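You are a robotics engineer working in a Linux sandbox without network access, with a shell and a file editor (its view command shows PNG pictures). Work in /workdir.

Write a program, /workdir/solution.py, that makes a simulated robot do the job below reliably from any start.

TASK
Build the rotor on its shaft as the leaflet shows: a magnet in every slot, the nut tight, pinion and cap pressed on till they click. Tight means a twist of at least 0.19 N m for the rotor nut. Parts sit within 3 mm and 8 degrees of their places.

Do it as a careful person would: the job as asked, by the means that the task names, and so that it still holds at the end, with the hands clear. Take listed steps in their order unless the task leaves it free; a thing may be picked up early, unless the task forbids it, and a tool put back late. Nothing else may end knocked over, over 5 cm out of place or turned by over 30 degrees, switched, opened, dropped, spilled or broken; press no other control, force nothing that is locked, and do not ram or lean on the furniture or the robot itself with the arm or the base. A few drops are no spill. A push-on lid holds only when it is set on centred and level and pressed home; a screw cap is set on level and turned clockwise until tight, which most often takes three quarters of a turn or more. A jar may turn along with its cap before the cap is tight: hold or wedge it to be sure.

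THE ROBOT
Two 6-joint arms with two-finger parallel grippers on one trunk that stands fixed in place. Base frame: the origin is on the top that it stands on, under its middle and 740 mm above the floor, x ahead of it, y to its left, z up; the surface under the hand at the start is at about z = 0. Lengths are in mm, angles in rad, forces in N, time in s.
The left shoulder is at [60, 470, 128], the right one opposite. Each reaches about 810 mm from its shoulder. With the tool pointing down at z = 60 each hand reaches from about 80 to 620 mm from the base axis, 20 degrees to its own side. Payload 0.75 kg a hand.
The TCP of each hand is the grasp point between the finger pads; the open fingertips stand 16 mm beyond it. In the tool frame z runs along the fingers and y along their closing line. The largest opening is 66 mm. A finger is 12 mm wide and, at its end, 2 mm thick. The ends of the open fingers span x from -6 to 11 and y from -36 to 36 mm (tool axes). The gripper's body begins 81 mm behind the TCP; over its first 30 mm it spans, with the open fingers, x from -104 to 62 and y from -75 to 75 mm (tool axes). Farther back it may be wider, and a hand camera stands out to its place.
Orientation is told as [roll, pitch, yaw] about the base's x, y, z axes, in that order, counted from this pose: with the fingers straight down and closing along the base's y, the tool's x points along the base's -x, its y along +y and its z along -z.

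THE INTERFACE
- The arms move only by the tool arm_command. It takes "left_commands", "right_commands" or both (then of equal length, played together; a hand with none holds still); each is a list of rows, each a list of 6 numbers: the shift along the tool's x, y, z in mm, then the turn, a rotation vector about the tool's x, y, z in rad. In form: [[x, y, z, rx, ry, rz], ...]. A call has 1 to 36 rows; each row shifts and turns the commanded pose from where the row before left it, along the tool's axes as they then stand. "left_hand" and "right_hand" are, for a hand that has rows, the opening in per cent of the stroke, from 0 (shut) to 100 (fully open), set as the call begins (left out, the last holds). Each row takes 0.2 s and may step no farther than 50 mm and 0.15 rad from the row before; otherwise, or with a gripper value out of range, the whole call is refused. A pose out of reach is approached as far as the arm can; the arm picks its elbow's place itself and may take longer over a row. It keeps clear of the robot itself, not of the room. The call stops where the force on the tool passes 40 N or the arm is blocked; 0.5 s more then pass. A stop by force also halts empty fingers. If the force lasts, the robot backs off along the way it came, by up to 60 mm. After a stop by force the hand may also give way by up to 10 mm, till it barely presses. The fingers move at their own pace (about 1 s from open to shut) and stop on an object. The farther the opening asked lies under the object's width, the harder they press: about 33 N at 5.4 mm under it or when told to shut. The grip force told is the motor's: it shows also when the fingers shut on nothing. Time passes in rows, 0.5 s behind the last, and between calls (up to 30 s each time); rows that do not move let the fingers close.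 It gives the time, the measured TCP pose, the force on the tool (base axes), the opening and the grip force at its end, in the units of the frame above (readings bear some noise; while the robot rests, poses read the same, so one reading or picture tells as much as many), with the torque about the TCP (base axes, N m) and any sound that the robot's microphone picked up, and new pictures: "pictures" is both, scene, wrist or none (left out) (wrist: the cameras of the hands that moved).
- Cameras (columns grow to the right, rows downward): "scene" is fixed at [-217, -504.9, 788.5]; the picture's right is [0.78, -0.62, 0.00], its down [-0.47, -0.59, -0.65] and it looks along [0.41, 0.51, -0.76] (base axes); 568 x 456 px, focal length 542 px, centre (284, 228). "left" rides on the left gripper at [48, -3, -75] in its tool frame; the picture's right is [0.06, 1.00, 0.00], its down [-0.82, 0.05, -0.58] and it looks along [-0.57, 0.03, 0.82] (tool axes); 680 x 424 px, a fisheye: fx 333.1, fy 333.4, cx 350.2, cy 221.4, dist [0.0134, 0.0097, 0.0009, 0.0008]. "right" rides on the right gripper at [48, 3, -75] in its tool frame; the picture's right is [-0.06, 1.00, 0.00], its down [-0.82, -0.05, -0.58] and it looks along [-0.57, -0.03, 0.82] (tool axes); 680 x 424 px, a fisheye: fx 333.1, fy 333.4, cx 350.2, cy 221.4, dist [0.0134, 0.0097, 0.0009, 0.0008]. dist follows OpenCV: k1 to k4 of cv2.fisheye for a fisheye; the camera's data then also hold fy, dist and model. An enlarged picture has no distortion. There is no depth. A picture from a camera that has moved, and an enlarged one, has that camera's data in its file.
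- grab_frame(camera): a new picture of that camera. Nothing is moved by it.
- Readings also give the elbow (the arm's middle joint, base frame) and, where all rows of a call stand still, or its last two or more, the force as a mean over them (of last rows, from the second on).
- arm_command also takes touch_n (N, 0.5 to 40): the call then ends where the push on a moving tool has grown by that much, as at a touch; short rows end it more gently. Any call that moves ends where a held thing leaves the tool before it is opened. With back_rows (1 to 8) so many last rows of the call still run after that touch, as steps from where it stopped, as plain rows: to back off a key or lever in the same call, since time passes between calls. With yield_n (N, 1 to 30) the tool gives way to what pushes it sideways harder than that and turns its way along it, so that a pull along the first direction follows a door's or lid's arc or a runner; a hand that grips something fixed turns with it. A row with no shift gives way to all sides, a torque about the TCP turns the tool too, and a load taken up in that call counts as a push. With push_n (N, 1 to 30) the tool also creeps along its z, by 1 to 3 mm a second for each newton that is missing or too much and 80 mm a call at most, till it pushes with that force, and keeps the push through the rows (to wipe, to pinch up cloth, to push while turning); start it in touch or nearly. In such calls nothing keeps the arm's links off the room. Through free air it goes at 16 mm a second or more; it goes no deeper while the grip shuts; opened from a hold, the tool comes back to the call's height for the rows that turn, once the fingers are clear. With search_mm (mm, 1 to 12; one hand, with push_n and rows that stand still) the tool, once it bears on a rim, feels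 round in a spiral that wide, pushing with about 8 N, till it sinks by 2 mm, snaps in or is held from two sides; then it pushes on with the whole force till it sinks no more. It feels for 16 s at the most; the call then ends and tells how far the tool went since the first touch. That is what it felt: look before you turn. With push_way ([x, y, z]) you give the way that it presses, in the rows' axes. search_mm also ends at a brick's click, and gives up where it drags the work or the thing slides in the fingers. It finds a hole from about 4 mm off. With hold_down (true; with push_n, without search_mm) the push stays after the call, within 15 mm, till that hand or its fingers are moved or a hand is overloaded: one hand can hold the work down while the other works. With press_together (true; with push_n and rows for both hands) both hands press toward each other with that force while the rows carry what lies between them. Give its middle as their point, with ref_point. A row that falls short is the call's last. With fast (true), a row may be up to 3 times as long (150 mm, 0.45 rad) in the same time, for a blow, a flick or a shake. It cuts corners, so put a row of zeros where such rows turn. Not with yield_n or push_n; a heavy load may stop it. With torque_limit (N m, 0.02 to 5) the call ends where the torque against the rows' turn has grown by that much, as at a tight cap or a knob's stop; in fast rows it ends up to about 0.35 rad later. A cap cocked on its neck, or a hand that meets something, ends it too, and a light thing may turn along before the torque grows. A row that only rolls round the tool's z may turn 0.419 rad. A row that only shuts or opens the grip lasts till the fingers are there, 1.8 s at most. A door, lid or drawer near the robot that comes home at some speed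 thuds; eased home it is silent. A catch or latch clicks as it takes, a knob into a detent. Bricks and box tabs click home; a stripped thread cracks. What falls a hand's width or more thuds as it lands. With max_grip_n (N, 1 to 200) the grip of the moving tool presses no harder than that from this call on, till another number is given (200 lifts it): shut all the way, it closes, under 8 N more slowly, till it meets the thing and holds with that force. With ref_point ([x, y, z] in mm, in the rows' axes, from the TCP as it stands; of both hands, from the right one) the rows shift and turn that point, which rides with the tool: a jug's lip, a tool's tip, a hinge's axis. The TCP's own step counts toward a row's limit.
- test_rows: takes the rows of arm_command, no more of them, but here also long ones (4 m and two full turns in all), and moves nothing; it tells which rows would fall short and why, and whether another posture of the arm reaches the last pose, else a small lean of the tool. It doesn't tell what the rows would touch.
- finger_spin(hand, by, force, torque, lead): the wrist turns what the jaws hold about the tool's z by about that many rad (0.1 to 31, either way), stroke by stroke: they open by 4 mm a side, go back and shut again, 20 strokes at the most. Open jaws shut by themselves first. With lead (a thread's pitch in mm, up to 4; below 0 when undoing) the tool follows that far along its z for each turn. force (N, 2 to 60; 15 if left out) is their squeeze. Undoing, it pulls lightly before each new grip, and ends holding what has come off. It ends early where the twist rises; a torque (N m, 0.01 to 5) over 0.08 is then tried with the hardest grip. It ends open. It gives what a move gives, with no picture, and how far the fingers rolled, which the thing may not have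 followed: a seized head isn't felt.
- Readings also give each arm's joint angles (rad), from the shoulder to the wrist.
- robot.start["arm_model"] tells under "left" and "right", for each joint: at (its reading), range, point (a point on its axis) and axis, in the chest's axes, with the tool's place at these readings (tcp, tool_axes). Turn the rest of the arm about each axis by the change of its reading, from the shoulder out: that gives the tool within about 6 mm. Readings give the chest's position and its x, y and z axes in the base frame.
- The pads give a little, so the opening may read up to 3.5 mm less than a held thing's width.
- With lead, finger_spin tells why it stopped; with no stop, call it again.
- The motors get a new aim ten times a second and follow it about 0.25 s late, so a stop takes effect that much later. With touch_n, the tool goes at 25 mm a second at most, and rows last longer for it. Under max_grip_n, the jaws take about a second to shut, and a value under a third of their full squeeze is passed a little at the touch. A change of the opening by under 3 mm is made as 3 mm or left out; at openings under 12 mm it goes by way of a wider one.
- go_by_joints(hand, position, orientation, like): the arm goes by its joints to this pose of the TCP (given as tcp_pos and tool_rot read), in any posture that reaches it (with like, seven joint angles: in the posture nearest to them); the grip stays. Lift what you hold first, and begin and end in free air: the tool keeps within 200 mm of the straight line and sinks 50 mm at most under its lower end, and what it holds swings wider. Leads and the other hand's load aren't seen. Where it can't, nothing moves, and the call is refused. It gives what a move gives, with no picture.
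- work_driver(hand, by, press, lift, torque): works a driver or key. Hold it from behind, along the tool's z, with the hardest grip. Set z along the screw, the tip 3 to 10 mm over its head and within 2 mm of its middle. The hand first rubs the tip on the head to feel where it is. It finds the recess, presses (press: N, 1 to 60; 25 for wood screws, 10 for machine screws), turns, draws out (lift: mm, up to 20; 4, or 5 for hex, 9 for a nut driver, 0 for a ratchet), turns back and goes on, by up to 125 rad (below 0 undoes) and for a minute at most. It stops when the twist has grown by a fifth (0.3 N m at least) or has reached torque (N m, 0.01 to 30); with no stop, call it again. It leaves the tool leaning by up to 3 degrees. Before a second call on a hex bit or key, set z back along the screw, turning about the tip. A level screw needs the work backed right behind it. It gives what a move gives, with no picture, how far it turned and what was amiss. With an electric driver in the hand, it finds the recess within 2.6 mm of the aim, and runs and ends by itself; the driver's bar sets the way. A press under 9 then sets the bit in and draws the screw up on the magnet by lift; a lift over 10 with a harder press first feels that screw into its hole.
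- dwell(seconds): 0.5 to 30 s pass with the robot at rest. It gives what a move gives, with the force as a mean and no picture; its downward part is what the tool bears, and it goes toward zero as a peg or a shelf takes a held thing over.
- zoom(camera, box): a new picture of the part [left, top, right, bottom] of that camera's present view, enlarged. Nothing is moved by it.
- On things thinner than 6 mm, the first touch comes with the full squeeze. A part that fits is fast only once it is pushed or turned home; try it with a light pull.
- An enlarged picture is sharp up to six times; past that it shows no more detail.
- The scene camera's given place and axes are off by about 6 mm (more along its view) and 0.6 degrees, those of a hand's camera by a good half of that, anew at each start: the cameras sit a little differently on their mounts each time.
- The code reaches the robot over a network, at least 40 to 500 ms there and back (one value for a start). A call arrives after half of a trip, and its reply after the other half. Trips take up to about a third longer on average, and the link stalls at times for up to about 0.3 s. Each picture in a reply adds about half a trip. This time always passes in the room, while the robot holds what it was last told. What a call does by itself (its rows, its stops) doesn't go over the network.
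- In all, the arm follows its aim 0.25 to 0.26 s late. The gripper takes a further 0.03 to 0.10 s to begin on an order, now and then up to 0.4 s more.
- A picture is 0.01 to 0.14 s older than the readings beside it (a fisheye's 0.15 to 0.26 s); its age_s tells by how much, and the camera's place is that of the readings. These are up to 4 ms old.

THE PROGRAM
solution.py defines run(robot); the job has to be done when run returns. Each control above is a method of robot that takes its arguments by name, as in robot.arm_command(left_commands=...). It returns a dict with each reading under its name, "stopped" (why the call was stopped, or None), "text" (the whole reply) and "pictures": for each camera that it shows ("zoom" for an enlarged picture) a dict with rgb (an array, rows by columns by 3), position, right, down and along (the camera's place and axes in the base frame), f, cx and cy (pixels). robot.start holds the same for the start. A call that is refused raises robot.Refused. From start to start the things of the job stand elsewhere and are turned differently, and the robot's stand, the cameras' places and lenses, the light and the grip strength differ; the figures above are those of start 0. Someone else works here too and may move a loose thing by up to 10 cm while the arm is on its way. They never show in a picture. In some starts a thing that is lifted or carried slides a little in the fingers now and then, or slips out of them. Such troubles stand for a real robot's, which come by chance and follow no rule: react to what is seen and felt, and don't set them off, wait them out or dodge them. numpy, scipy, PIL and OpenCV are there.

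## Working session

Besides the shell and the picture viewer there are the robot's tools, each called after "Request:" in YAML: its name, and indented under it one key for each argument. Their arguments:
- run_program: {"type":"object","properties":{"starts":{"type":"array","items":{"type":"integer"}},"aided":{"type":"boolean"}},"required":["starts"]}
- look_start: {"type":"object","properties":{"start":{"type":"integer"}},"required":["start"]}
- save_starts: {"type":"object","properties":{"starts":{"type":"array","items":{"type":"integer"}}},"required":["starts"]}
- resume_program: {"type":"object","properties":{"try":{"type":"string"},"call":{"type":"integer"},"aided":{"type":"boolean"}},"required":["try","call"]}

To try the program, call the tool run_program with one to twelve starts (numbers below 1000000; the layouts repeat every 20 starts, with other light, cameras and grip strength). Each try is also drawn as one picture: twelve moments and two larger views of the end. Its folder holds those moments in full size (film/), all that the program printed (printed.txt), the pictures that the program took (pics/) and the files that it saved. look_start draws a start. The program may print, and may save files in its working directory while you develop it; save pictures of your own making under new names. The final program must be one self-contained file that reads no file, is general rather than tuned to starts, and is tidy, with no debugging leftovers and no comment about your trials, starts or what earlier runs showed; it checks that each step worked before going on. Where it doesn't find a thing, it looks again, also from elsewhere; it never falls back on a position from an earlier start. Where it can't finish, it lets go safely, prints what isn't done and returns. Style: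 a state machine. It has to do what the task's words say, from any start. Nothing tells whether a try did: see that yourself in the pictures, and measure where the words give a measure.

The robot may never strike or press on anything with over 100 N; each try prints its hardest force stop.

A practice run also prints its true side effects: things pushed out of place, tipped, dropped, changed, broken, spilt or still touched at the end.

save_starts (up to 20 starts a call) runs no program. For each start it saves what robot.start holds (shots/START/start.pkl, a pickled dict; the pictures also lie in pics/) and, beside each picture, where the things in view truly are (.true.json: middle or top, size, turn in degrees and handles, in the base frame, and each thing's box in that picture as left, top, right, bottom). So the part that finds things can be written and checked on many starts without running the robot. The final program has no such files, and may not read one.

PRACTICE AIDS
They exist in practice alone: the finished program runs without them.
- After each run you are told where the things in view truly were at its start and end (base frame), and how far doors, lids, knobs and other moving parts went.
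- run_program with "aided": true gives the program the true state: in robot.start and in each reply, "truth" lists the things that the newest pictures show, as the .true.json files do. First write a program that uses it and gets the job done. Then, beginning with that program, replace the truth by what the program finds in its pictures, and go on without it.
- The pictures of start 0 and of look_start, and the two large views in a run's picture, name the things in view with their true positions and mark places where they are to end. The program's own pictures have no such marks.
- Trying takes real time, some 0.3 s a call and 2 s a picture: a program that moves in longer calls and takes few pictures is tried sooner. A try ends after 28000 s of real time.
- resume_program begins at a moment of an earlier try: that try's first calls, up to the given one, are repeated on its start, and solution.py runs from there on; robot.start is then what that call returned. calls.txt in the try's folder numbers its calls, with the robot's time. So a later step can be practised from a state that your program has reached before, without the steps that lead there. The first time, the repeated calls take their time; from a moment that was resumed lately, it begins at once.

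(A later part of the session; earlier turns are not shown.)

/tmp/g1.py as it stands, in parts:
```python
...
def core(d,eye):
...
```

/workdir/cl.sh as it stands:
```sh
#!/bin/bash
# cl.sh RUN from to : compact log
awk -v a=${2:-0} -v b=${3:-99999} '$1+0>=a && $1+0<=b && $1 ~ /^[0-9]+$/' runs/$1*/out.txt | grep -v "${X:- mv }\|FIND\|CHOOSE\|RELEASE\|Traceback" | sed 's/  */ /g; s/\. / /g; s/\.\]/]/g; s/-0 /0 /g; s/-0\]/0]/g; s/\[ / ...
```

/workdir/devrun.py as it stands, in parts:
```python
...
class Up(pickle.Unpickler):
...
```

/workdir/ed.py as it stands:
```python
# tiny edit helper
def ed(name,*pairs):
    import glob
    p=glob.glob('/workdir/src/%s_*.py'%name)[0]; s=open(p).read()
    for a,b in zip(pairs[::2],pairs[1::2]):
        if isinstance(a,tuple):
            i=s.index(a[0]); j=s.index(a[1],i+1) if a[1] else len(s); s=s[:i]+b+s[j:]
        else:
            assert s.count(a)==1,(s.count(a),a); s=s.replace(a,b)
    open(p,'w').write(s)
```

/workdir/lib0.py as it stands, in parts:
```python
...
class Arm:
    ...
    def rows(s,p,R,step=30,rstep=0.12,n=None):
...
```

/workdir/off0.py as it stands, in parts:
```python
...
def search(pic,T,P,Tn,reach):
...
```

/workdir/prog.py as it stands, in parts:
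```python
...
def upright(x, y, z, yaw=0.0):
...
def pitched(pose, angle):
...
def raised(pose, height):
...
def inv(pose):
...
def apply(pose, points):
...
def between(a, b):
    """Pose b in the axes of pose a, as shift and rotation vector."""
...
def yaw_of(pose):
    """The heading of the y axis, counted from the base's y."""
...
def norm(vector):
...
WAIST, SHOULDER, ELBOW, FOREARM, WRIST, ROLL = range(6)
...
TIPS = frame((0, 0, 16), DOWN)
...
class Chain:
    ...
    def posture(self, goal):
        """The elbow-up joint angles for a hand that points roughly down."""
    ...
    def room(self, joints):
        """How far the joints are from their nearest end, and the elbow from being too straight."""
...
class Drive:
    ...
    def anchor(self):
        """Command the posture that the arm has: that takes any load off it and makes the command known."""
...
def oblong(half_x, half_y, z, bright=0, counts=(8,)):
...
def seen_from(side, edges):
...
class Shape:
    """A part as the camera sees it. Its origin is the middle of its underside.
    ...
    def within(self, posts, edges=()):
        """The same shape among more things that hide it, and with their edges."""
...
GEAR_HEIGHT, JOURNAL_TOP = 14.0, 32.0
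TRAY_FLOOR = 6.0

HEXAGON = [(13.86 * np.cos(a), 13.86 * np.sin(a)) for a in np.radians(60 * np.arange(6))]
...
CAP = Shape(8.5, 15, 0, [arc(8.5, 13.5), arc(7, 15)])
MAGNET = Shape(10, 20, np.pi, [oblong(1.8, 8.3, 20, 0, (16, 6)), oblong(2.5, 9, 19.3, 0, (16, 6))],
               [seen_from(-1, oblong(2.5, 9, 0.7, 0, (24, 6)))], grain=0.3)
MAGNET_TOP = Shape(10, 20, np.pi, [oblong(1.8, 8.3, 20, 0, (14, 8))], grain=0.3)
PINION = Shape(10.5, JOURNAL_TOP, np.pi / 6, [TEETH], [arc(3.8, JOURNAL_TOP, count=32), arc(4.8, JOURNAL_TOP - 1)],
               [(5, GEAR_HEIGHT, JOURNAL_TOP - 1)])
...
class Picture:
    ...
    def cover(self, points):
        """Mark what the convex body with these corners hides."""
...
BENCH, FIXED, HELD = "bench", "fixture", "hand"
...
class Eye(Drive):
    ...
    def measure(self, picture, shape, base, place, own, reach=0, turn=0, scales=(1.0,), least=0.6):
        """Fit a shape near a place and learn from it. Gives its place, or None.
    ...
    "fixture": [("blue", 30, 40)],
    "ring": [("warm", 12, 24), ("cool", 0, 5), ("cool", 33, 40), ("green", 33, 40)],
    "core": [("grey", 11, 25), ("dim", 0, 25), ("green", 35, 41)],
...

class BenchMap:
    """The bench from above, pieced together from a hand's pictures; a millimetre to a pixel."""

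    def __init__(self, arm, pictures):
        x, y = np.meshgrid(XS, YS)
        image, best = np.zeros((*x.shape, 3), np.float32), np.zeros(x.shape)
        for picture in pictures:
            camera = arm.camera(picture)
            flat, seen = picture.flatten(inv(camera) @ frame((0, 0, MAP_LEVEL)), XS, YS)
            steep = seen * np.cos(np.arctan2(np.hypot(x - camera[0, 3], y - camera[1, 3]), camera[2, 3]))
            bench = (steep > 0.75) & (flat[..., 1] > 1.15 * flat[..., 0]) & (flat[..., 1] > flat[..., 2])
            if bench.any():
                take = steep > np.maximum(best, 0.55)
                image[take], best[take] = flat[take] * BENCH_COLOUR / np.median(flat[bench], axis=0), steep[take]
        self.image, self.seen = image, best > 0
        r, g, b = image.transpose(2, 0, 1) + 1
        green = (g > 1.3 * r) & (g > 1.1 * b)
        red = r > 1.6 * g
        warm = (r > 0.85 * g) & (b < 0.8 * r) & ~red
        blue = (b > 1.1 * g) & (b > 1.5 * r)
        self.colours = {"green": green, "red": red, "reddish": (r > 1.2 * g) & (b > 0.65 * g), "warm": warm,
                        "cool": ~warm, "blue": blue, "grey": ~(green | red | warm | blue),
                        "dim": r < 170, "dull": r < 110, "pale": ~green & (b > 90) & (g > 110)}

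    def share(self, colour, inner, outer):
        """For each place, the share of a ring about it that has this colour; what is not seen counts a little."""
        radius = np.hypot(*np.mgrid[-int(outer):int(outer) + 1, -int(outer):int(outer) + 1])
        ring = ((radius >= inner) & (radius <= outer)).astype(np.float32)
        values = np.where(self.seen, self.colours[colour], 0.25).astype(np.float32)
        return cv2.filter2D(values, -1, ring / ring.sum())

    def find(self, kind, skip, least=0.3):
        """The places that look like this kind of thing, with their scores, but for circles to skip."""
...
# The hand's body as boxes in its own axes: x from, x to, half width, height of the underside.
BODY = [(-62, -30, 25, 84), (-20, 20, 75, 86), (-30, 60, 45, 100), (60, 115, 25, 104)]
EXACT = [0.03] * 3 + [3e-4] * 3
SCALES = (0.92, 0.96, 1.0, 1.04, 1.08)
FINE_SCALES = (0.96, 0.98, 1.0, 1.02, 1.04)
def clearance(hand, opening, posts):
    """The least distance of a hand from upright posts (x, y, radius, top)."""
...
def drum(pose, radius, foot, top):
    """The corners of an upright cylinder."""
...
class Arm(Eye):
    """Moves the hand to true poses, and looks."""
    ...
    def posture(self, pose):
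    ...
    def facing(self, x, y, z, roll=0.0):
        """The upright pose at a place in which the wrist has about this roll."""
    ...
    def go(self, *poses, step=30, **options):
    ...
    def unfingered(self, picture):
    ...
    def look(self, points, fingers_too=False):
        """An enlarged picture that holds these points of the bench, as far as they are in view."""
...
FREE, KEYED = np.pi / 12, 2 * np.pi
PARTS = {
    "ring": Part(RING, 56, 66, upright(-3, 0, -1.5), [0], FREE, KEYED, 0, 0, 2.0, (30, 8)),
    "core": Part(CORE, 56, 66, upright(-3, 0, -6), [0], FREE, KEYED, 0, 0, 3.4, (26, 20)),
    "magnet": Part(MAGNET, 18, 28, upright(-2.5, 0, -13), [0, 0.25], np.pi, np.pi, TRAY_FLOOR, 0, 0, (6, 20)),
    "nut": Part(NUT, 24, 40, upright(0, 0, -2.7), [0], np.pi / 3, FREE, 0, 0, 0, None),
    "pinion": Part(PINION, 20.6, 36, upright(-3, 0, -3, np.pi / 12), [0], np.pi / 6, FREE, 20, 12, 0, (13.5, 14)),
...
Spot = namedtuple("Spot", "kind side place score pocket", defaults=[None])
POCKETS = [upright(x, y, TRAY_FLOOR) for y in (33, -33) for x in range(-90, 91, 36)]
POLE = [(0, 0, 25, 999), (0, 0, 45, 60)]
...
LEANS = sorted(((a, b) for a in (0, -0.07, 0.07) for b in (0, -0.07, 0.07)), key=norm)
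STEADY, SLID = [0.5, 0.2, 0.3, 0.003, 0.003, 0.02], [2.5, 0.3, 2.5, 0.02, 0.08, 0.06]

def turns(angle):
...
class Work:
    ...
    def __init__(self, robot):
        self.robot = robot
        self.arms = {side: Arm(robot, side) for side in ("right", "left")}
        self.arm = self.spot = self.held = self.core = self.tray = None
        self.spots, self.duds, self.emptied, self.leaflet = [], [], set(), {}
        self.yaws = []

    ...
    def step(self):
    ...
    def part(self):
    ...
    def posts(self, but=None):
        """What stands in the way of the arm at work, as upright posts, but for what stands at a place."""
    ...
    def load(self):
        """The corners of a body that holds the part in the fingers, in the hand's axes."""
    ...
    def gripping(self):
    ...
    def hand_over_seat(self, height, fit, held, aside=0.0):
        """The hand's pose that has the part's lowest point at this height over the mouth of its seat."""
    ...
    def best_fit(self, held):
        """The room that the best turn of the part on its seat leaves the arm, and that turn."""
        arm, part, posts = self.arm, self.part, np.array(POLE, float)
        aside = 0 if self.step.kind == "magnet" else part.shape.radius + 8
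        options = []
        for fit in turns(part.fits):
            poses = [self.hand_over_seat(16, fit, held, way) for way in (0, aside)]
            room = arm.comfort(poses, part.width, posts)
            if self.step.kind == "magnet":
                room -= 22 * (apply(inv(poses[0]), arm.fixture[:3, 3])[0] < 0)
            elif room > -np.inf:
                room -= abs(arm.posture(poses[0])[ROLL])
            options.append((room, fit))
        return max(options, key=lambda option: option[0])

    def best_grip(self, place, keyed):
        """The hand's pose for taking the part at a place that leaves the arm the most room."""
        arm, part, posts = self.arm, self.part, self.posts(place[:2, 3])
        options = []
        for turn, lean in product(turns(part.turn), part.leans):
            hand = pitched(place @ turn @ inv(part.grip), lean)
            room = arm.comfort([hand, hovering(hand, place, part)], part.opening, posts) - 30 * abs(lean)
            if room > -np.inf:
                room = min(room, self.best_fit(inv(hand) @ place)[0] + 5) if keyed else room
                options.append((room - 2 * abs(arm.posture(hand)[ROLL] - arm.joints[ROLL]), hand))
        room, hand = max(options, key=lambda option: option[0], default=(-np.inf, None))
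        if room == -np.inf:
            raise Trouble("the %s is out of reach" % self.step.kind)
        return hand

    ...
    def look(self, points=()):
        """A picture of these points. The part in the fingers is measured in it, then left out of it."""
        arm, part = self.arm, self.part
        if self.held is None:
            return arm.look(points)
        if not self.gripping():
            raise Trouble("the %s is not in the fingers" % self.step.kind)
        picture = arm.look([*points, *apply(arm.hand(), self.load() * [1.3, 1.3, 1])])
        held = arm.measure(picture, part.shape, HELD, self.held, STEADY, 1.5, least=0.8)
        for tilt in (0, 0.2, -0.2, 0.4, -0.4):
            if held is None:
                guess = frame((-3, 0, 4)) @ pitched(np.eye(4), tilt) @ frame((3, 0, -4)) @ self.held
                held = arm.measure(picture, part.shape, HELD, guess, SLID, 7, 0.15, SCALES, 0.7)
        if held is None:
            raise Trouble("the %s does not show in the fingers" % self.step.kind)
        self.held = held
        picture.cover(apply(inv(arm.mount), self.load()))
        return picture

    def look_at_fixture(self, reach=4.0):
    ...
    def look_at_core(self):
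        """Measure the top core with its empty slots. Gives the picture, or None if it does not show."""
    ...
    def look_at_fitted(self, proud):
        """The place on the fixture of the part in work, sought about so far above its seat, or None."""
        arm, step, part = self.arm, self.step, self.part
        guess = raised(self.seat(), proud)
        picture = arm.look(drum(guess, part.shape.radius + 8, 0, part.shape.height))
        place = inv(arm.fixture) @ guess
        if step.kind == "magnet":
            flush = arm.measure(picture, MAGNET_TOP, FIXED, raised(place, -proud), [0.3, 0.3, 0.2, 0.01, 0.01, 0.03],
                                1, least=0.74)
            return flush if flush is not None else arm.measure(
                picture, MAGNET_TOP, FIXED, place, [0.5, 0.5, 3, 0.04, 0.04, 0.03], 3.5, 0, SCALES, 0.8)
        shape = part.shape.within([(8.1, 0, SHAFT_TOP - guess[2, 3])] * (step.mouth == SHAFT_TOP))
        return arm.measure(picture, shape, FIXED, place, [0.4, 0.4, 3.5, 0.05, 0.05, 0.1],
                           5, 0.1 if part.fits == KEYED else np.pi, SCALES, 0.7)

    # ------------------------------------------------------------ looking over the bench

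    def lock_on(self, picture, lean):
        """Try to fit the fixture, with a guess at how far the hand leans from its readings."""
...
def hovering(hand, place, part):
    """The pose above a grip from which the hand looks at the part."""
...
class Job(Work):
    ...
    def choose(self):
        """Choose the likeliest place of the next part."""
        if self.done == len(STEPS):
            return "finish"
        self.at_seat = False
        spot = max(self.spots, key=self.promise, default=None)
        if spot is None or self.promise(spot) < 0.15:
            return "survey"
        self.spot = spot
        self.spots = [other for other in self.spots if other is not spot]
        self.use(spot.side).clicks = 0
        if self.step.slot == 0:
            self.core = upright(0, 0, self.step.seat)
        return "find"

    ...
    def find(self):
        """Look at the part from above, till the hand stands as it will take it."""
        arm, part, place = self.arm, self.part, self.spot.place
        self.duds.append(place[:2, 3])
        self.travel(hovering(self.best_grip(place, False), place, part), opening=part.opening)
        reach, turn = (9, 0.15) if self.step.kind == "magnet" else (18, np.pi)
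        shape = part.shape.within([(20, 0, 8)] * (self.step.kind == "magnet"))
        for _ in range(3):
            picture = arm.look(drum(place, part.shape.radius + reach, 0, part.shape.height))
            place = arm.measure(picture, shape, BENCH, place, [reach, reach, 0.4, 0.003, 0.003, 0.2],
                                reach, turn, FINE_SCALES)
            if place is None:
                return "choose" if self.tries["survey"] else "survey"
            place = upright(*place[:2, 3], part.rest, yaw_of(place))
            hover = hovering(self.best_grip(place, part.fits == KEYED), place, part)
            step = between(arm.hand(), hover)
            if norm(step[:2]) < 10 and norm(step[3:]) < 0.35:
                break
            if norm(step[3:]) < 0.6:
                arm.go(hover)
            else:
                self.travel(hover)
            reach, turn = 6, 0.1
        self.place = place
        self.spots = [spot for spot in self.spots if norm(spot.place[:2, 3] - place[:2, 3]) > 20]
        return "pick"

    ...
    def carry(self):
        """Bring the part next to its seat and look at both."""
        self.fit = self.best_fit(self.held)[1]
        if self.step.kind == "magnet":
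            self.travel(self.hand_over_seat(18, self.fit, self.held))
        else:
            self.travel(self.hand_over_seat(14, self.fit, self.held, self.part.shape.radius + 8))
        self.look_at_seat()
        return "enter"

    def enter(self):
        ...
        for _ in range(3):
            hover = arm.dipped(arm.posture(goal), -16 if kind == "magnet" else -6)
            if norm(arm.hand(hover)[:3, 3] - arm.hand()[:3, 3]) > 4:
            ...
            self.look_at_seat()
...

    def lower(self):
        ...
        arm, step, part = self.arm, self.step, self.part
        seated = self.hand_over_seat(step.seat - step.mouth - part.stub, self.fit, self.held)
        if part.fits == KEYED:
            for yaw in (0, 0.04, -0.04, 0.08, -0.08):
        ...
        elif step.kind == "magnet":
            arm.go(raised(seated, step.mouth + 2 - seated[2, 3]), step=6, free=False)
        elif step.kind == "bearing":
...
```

View /tmp/a.png

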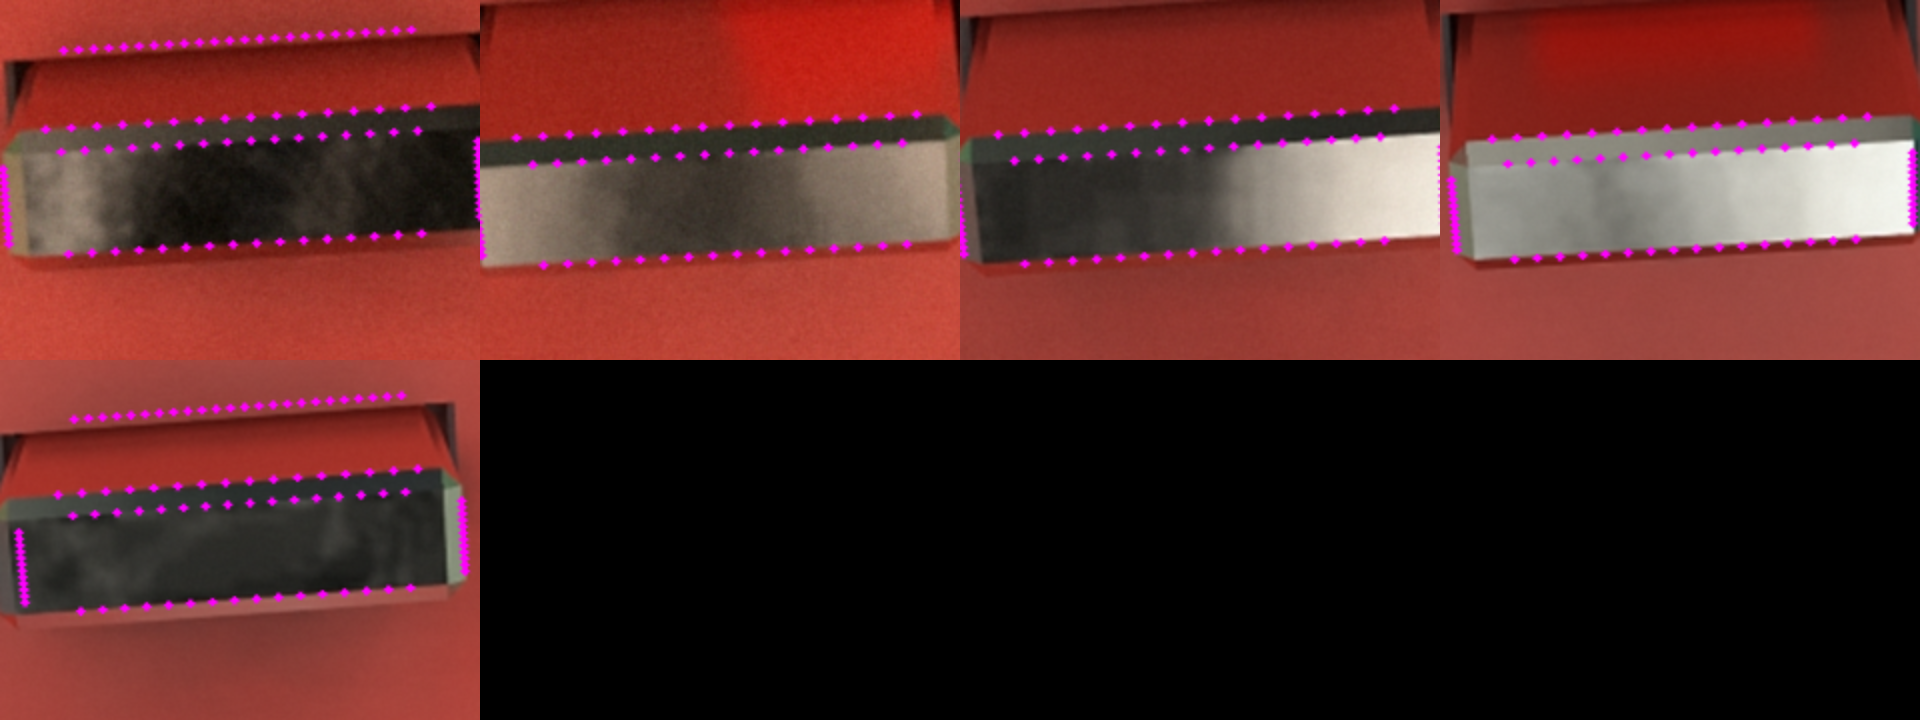

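```bash
cd /workdir && python3 - <<'E'
from ed import ed
ed('c',
('MAGNET = Shape','PINION = Shape'),
'''MAGNET_FACE = oblong(1.8, 8.3, 20, 0, (16, 10))
MAGNET_FACE[MAGNET_FACE[:, 3] != 0, 6] = 1  # between fingers or in a slot, the chamfers at the ends are dark
MAGNET = Shape(10, 20, np.pi, [MAGNET_FACE, seen_from(-1, oblong(2.5, 9, 19.3, 0, (16, 6)))],
               [seen_from(-1, oblong(2.5, 9, 0.7, 0, (24, 6)))], grain=0.3)
SUNK_MAGNET = Shape(10, 20, np.pi, [MAGNET_FACE], grain=0.3)
LOOSE_MAGNET = Shape(10, 20, np.pi, [oblong(1.8, 8.3, 20, 0, (16, 6)), oblong(2.5, 9, 19.3, 0, (16, 6))], grain=0.3)
''')
ed('h','STEADY, SLID = [0.5, 0.2, 0.3, 0.003, 0.003, 0.02]','STEADY, SLID = [0.5, 0.2, 2.5, 0.003, 0.006, 0.05]',
'''self.load() * [1.3, 1.3, 1])])
        held = arm.measure(picture, part.shape, HELD, self.held, STEADY, 1.5, least=0.8)
''','''self.load() * [1.3, 1.3, 1])], self.step.kind == "magnet")
        held = arm.measure(picture, part.shape, HELD, self.held, STEADY, 3, 0, FINE_SCALES, 0.72)
''',
'''        picture.cover(apply(inv(arm.mount), self.load()))
        return picture
''','''        picture.cover(apply(inv(arm.mount), self.load()))
        return arm.unfingered(picture)
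''',
'picture, MAGNET_TOP, FIXED, raised','picture, SUNK_MAGNET, FIXED, raised','1, least=0.74','1, least=0.65',
'picture, MAGNET_TOP, FIXED, place','picture, LOOSE_MAGNET, FIXED, place')
ed('i','shape = part.shape.within([(20, 0, 8)] * (self.step.kind == "magnet"))','shape, least = (LOOSE_MAGNET, 0.75) if self.step.kind == "magnet" else (part.shape, 0.6)',
'reach, turn, FINE_SCALES)','reach, turn, FINE_SCALES, least)',
'self.hand_over_seat(18, self.fit, self.held)','self.hand_over_seat(22, self.fit, self.held)','-16 if kind == "magnet"','-21 if kind == "magnet"')
ed('f','"ring": [("warm", 12, 24), ("cool", 0, 5),','"ring": [("brassy", 12, 24), ("dim", 0, 5),',
'''"cool": ~warm, "blue": blue, "grey": ~(green | red | warm | blue),
''','''"brassy": warm | ~(green | red) & (r > 150), "cool": ~warm, "blue": blue,
                        "grey": ~(green | red | warm | blue),
''')
E
python3 build.py >/dev/null; cat > solution.py <<'E'
import sys; sys.path.insert(0,'/workdir')
from prog import *
def run(robot):
    out=open('out.txt','w')
    a=Arm(robot,'right'); a.go(a.facing(200,-300,200),opening=28); a.anchor()
    def test(poses):
        o=a.order; rows=[]
        for p in poses:
            p=p@inv(TIPS); s=between(o,p); rows.append([float(x) for x in s]); o=p
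        return robot.test_rows(right_commands=rows)
    print(a.chain.limits,file=out)
    for az in (-1.57,-0.8):
     for z,pitch in ((3,0),(19,0),(62,0),(100,0),(135,0),(190,0),(19,-0.3),(62,-0.3),(135,-0.3),(19,0.3)):
      line=[]
      for roll in (0,0.5,1.0,1.57,2.1,2.7,-0.5,-1.57):
        d=np.array([np.cos(az),np.sin(az)])
        P=lambda r,z=z: pitched(upright(*(r*d),z,az+np.pi+roll),pitch)
        rs=list(range(210,45,-5))
        r=test([a.facing(200,-300,200,(roll+az+1.57)/2),P(230,max(z,100))]+[P(x) for x in rs])
        m=re.search(r'row (\d+)',r['text'])
        line.append('%.1f:%s%s'%(roll,rs[int(m.group(1))-3] if m else '-', '' if "body" in r['text'] else '?'))
      print(az,z,pitch,' '.join(line),file=out,flush=True)
E
```

```text
(no output)
```

Request:
run_program:
  starts: [37]

```text
start 37: the program ran to its end; ended at 31 s after 163 calls; force stops 0; side effects: none; picture: runs/035_start37/film.png
truly, at the start (base frame, mm): brass end ring middle [55.0, 182.0, 4.0], turned -155.0 degrees; brass end ring middle [54.0, 292.0, 4.0], turned 140.0 degrees; slotted rotor core middle [84.0, 75.0, 10.0], turned -160.0 degrees; slotted rotor core middle [162.0, 301.0, 10.0], turned -139.0 degrees; rotor magnet middle [2.0, -100.0, 16.0], turned -80.0 degrees; rotor magnet middle [8.0, -136.0, 16.0], turned -80.0 degrees; rotor magnet middle [15.0, -171.0, 16.0], turned -80.0 degrees; rotor magnet middle [21.0, -207.0, 16.0], turned -80.0 degrees; rotor magnet middle [28.0, -242.0, 16.0], turned -80.0 degrees; rotor magnet middle [34.0, -277.0, 16.0], turned -80.0 degrees; rotor magnet middle [67.0, -89.0, 16.0], turned -80.0 degrees; rotor magnet middle [73.0, -124.0, 16.0], turned -80.0 degrees; rotor magnet middle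 [80.0, -159.0, 16.0], turned -80.0 degrees; rotor magnet middle [86.0, -195.0, 16.0], turned -80.0 degrees; rotor magnet middle [93.0, -230.0, 16.0], turned -80.0 degrees; rotor magnet middle [99.0, -266.0, 16.0], turned -80.0 degrees
truly, at the end (base frame, mm): brass end ring middle [55.0, 182.0, 4.0], turned -155.0 degrees; brass end ring middle [54.0, 292.0, 4.0], turned 140.0 degrees; slotted rotor core middle [84.0, 75.0, 10.0], turned -160.0 degrees; slotted rotor core middle [162.0, 301.0, 10.0], turned -139.0 degrees; rotor magnet middle [2.0, -100.0, 16.0], turned -80.0 degrees; rotor magnet middle [8.0, -136.0, 16.0], turned -80.0 degrees; rotor magnet middle [15.0, -171.0, 16.0], turned -80.0 degrees; rotor magnet middle [21.0, -207.0, 16.0], turned -80.0 degrees; rotor magnet middle [28.0, -242.0, 16.0], turned -80.0 degrees; rotor magnet middle [34.0, -277.0, 16.0], turned -80.0 degrees; rotor magnet middle [67.0, -89.0, 16.0], turned -80.0 degrees; rotor magnet middle [73.0, -124.0, 16.0], turned -80.0 degrees; rotor magnet middle [80.0, -159.0, 16.0], turned -80.0 degrees; rotor magnet middle [86.0, -195.0, 16.0], turned -80.0 degrees; rotor magnet middle [93.0, -230.0, 16.0], turned -80.0 degrees; rotor magnet middle [99.0, -266.0, 16.0], turned -80.0 degrees
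```

```bash
cd /workdir && cat runs/035*/out.txt
```

```text
[[-3.05433  3.05433]
 [-1.81514  1.22173]
 [ 0.03491  3.10669]
 [-3.05433  3.05433]
 [-1.8326   2.19911]
 [-3.05433  3.05433]]
-1.57 3 0 0.0:130 0.5:115 1.0:85 1.6:100 2.1:50? 2.7:50? -0.5:75 -1.6:100
-1.57 19 0 0.0:130 0.5:115 1.0:80 1.6:90 2.1:50? 2.7:50? -0.5:70 -1.6:90
-1.57 62 0 0.0:120 0.5:125 1.0:70 1.6:90 2.1:50? 2.7:50? -0.5:65 -1.6:85
-1.57 100 0 0.0:105 0.5:120 1.0:80 1.6:85 2.1:50? 2.7:50? -0.5:65 -1.6:80
-1.57 135 0 0.0:-? 0.5:115 1.0:85 1.6:55 2.1:50? 2.7:50? -0.5:70 -1.6:55
-1.57 190 0 0.0:-? 0.5:105 1.0:90 1.6:-? 2.1:50? 2.7:50? -0.5:65 -1.6:-?
-1.57 19 -0.3 0.0:80 0.5:80 1.0:70 1.6:80 2.1:50? 2.7:50? -0.5:60 -1.6:90
-1.57 62 -0.3 0.0:75 0.5:75 1.0:70 1.6:55 2.1:50? 2.7:50? -0.5:-? -1.6:90
-1.57 135 -0.3 0.0:-? 0.5:60 1.0:60 1.6:-? 2.1:50? 2.7:50? -0.5:-? -1.6:90
-1.57 19 0.3 0.0:165 0.5:105 1.0:105 1.6:90 2.1:50? 2.7:50? -0.5:90 -1.6:80
-0.8 3 0 0.0:120 0.5:95 1.0:50? 1.6:50? 2.1:50? 2.7:75 -0.5:75 -1.6:100
-0.8 19 0 0.0:115 0.5:95 1.0:50? 1.6:50? 2.1:50? 2.7:70 -0.5:70 -1.6:85
-0.8 62 0 0.0:105 0.5:95 1.0:50? 1.6:50? 2.1:50? 2.7:-? -0.5:-? -1.6:75
-0.8 100 0 0.0:90 0.5:90 1.0:50? 1.6:50? 2.1:50? 2.7:-? -0.5:-? -1.6:65
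-0.8 135 0 0.0:75 0.5:85 1.0:50? 1.6:50? 2.1:50? 2.7:-? -0.5:-? -1.6:55
-0.8 190 0 0.0:-? 0.5:65 1.0:50? 1.6:50? 2.1:50? 2.7:-? -0.5:-? -1.6:-?
-0.8 19 -0.3 0.0:70 0.5:65 1.0:50? 1.6:50? 2.1:50? 2.7:80 -0.5:60 -1.6:85
-0.8 62 -0.3 0.0:55 0.5:55 1.0:50? 1.6:50? 2.1:50? 2.7:70 -0.5:-? -1.6:75
-0.8 135 -0.3 0.0:-? 0.5:-? 1.0:50? 1.6:50? 2.1:50? 2.7:55 -0.5:-? -1.6:60
-0.8 19 0.3 0.0:165 0.5:85 1.0:50? 1.6:50? 2.1:210? 2.7:60 -0.5:85 -1.6:80
```

```bash
cd /workdir && python3 build.py && python3 - <<'E'
from rec import *
import devrun
job=devrun.Up(open(sorted(glob.glob('runs/034_start36/ck/*find_15*'))[0],'rb')).load()[1]
arm,part,place=job.arm,job.part,job.spot.place; print(place[:3,3]); posts=job.posts(place[:2,3])
for turn in turns(part.turn)[::2]:
    hand=place@turn@inv(part.grip); out=[]
    for p in (hand,hovering(hand,place,part)):
        try: j=arm.posture(p); out+=[j[ROLL],150*arm.chain.room(j),clearance(p,66,posts),clearance(p,66,posts[2:3])]
        except Trouble: pass
    print(np.array(out).round(1))
E
```

```text
[ 57. 325.   0.]
[  1.6  51.1 -22.1 -22.1   1.6  71.  -22.1 -22.1]
[  2.1  50.4 -20.5 -20.5   2.1  70.5 -20.5 -20.5]
[  2.6  50.  -46.2 -46.2   2.6  65.6 -46.2 -46.2]
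[]
[ -2.6  50.  -41.7 -41.7  -2.6  68.6 -41.7 -41.7]
[ -2.1  50.5 -22.  -22.   -2.1  70.6 -22.  -22. ]
[ -1.5  51.2 -22.1 -22.1  -1.5  71.1 -22.1 -22.1]
[ -1.   51.9 -16.1 -16.1  -1.   71.7 -16.1 -16.1]
[ -0.5  52.3 -10.5 -10.5  -0.5  72.1 -10.5 -10.5]
[ 0.  52.5 -6.1 -6.1  0.  72.2 -6.1 -6.1]
[  0.5  52.3 -10.  -10.    0.5  72.  -10.  -10. ]
[  1.   51.8 -17.8 -17.8   1.   71.6 -17.8 -17.8]
```

```bash
cd /workdir && python3 - <<'E'
from rec import *
import devrun
for f in sorted(glob.glob('runs/034_start36/ck/*find_15*'))[:2]+sorted(glob.glob('runs/034_start36/ck/*find_0*'))[:1]:
    job=devrun.Up(open(f,'rb')).load()[1]
    arm,part,place=job.arm,job.part,job.spot.place
    print(f[-18:],place[:3,3],arm.joints,arm.posture(job.best_grip(place,False)),arm.posture(job.best_grip(place,True))[5],yaw_of(place))
E
./cl.sh 034_start36 416 436
```

```text
k/0419_find_15.pkl [ 57. 325.   0.] [ 0.5  -0.54  1.89  0.02  1.81 -1.08] [ 1.61 -0.43  2.76  0.02  0.83 -0.76] -0.7615929979375813 -0.0
k/0430_find_15.pkl [244. -76.   0.] [ 0.5  -0.54  1.88 -0.01  1.76 -1.05] [ 1.14  0.43  1.69 -0.    1.   -1.98] -1.9779918346307683 -0.0
ck/0041_find_0.pkl [ 56. 325.   0.] [1.24 0.29 1.42 0.02 1.45 0.  ] [ 1.58 -0.43  2.76  0.02  0.83  0.8 ] 0.798535518361216 -0.0
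 416 777.2 = short 6.98
 416 777.2 INSPECT 14 magnet
 418 779.0 see 144 r fixture r10 q1.00 v1.00 s0 hand[-0.1 -0.1 -0.1 -0.3 -0.1 1.4] own[-0.1 0 0 0 0.1 -9.9]
 418 779.0 = check [-0.05 -0.02 0.01 0 0 -0.01]
 420 793.7 TEXT arm_command None left hand out of reach, approached as far as the arm can: row 32 (row 32: the arm would meet the robot's body; short by 16.0 mm and 0.0 rad)
 420 793.7 TROUBLE the left arm was stopped
 420 793.7 RECOVER 15 ring
 421 794.5 SURVEY 15 ring
 432 816.6 see 145 r bench r28 q0.20 v1.00 s0 FAIL
 434 829.7 TEXT arm_command None left hand out of reach, approached as far as the arm can: row 32 (row 32: the arm would meet the robot's body; short by 9.0 mm and 0.0 rad)
 434 829.7 TROUBLE the left arm was stopped
 434 829.7 RECOVER 15 ring
 435 830.5 SURVEY 15 ring
```

```bash
cd /workdir && python3 - <<'E'
from ed import ed
ed('f',
('        self.image, self.seen = image, best > 0','    def share'),'''        self.image, self.seen, self.colours = image, best > 0, colours(image)

''',
'class BenchMap:','''def colours(image):
    """Where an image has each colour. Brass may mirror the lamp, and then it is nearly white."""
    r, g, b = image.transpose(2, 0, 1) + 1
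    green = (g > 1.3 * r) & (g > 1.1 * b)
    red = r > 1.6 * g
    warm = (r > 0.85 * g) & (b < 0.8 * r) & ~red
    blue = (b > 1.1 * g) & (b > 1.5 * r)
    return {"green": green, "red": red, "reddish": (r > 1.2 * g) & (b > 0.65 * g), "warm": warm, "cool": ~warm,
            "brassy": warm | ~(green | red) & (r > 150), "blue": blue, "grey": ~(green | red | warm | blue),
            "dim": r < 170, "dull": r < 110, "pale": ~green & (b > 90) & (g > 110)}


class BenchMap:''',
'("dim", 0, 5), ("cool", 33, 40), ("green", 33, 40)]','("dim", 0, 5), ("cool", 30, 35), ("green", 31, 38)]')
ed('g','(-20, 20, 75, 86), (-30, 60, 45, 100), (60, 115, 25, 104)','(-48, 40, 75, 86), (40, 60, 45, 100), (60, 115, 35, 104)')
ed('h','upright(-3, 0, -1.5), [0],','upright(-3, 0, -1.5), [0, 0.25],','upright(-3, 0, -6), [0], FREE, KEYED','upright(-3, 0, -6), [0, 0.25], FREE, KEYED',
'[0, 0.25], np.pi, np.pi, TRAY_FLOOR, 0, 0, (6, 20))','[0, 0.25, -0.3], np.pi, np.pi, 6, 0, 0, (12.5, 20))',
'upright(x, y, TRAY_FLOOR)','upright(x, y, PARTS["magnet"].rest)',
'self.spots, self.duds, self.emptied, self.leaflet = [], [], set(), {}','self.spots, self.duds, self.mishaps, self.emptied, self.leaflet = [], [], [], set(), {}',
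'''            if room > -np.inf:
                room = min(room, self.best_fit''','''            room -= 15 * sum(norm((pose - hand)[:2, 3]) < 30 and norm(between(pose, hand)[3:]) < 0.2
                             for pose in self.mishaps)
            if room > -np.inf:
                room = min(room, self.best_fit''',
'''that leaves the arm the most room."""
        arm, part, posts = self.arm, self.part, self.posts''','''that leaves the most room and has not failed before."""
        arm, part, posts = self.arm, self.part, self.posts''',
('        guess = raised(self.seat(), proud)','        shape = part.shape.within([(8.1'),
'''        if step.kind == "magnet":
            picture = self.look_at_core()
            seat = inv(arm.fixture) @ self.seat()
            flush = picture and arm.measure(picture, SUNK_MAGNET, FIXED, seat, [0.3, 0.3, 0.2, 0.01, 0.01, 0.03],
                                            0.5, least=0.7)
            if flush is not None or picture is None:
                return flush
            return arm.measure(picture, LOOSE_MAGNET, FIXED, raised(seat, proud), [0.5, 0.5, 3, 0.04, 0.04, 0.03],
                               3.5, 0, SCALES, 0.8)
        guess = raised(self.seat(), proud)
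        picture = arm.look(drum(guess, part.shape.radius + 8, 0, part.shape.height))
''',
'picture, shape, FIXED, place, [0.4, 0.4, 3.5','picture, shape, FIXED, inv(arm.fixture) @ guess, [0.4, 0.4, 3.5')
ed('c','TRAY_FLOOR = 6.0\n','')
ed('i','''        seated = self.hand_over_seat(step.seat - step.mouth - part.stub, self.fit, self.held)
''','''        if step.kind == "magnet":  # the magnet draws the core toward the middle of its play on the key
            self.core = upright(*self.core[:3, 3], yaw_of(self.core) / 2)
        seated = self.hand_over_seat(step.seat - step.mouth - part.stub, self.fit, self.held)
''','step.mouth + 2 - seated','step.mouth + 3.5 - seated',
'''            return "finish"
        if self.held is not None and self.gripping():
            arm.go(raised''','''            return "finish"
        self.mishaps.append(arm.hand())
        if self.held is not None and self.gripping():
            arm.go(raised''')
E
echo "{'mishaps':[]}" > defaults.txt; python3 build.py; cat > t1.py <<'E'
from rec import *
for run in sorted(glob.glob('runs/03[14]*')):
    fs=sorted(glob.glob(run+'/m/map*'))[:4]; line=run[-2:]
    for f in (fs[1],fs[3]):
        b=BenchMap.__new__(BenchMap); im=cv2.imread(f)[...,::-1].astype(np.float32); b.seen=im.sum(2)>12; b.colours=colours(im)
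        for k in ('ring','block'): line+=' '+k[0]+':'+','.join('%d/%d=%.2f'%(*p,s) for p,s in b.find(k,[((0,0),60)]))
        line+=' ||'
    print(line)
E
python3 - < t1.py
```

```text
31 r:95/285=0.95,39/148=0.93,271/-103=0.56 b:95/285=1.00,38/150=0.98,273/-103=0.95 || r:109/294=0.96,51/154=0.94,279/-114=0.34,-60/429=0.31 b:281/-105=0.89,51/153=0.60,109/296=0.59,-60/429=0.35 ||
32 r:83/226=0.94,-8/179=0.83,232/-105=0.61,331/-178=0.32 b:-8/180=1.00,81/228=1.00,232/-105=0.95 || r:115/226=0.95,24/184=0.92,244/-129=0.41 b:23/185=0.89,114/226=0.89,243/-119=0.85 ||
33 r:108/12=0.97,63/98=0.92,257/-169=0.60 b:258/-169=0.98,62/100=0.96,108/13=0.89 || r:54/102=0.95,99/16=0.94,-60/374=0.37,303/-247=0.34 b:53/102=0.87,98/16=0.87,251/-172=0.63,-60/371=0.34 ||
34 r:113/90=0.98,91/229=0.96,227/-169=0.64 b:89/230=1.00,226/-168=0.95,113/91=0.95 || r:77/232=0.99,106/93=0.99,352/56=0.37,245/-146=0.30 b:241/-162=0.81 ||
35 r:149/311=0.95,89/186=0.95,287/-72=0.51 b:149/312=1.00,88/187=0.96,289/-72=0.91 || r:145/319=0.98,83/194=0.97,275/-84=0.35 b:275/-75=0.90,83/194=0.89,144/319=0.72 ||
36 r:85/105=0.96,243/-75=0.57,50/312=0.53,324/-108=0.31 b:84/107=0.99,242/-75=0.95,50/312=0.51 || r:56/325=0.96,94/107=0.95,256/-87=0.42 b:56/325=0.90,254/-77=0.90,94/107=0.87 ||
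37 r:53/280=0.98,55/172=0.94,219/-73=0.62,333/-105=0.30 b:55/172=1.00,53/280=1.00,218/-74=0.95 || r:52/176=0.95,53/287=0.93,206/-81=0.41 b:205/-81=0.92,53/288=0.92,51/177=0.90 ||
38 r:67/250=0.93,26/143=0.84,287/-181=0.56 b:66/251=0.97,25/144=0.94,289/-181=0.94 || r:63/258=0.95,22/151=0.89,-60/429=0.30 b:21/151=0.87,62/258=0.86,282/-179=0.70,-60/429=0.41 ||
39 r:65/101=0.94,104/228=0.93 b:104/229=0.97,64/102=0.87,312/23=0.64 || r:63/103=0.95,97/233=0.95,312/13=0.35 b:309/23=0.89,62/103=0.87,96/233=0.87,-60/429=0.30 ||
```

```bash
cd /workdir && ls && wc -l src/*.py && cat cfg.json
```

```text
__pycache__
build.py
cfg.json
cl.sh
defaults.txt
dev.py
devrun.py
ed.py
kin0.py
lag.py
lib0.py
mont.py
off0.py
pics
plotq.py
prog.py
rec.py
runs
shots
show.py
sm.py
solution.py
src
start0
t1.py
vis.py
x1.py
   83 src/a_geom.py
  201 src/b_arm.py
  127 src/c_shapes.py
  168 src/d_vision.py
   68 src/e_eye.py
   84 src/f_bench.py
  120 src/g_hand.py
  306 src/h_work.py
  341 src/i_job.py
 1498 total
{}# NOTES (dev only)
```

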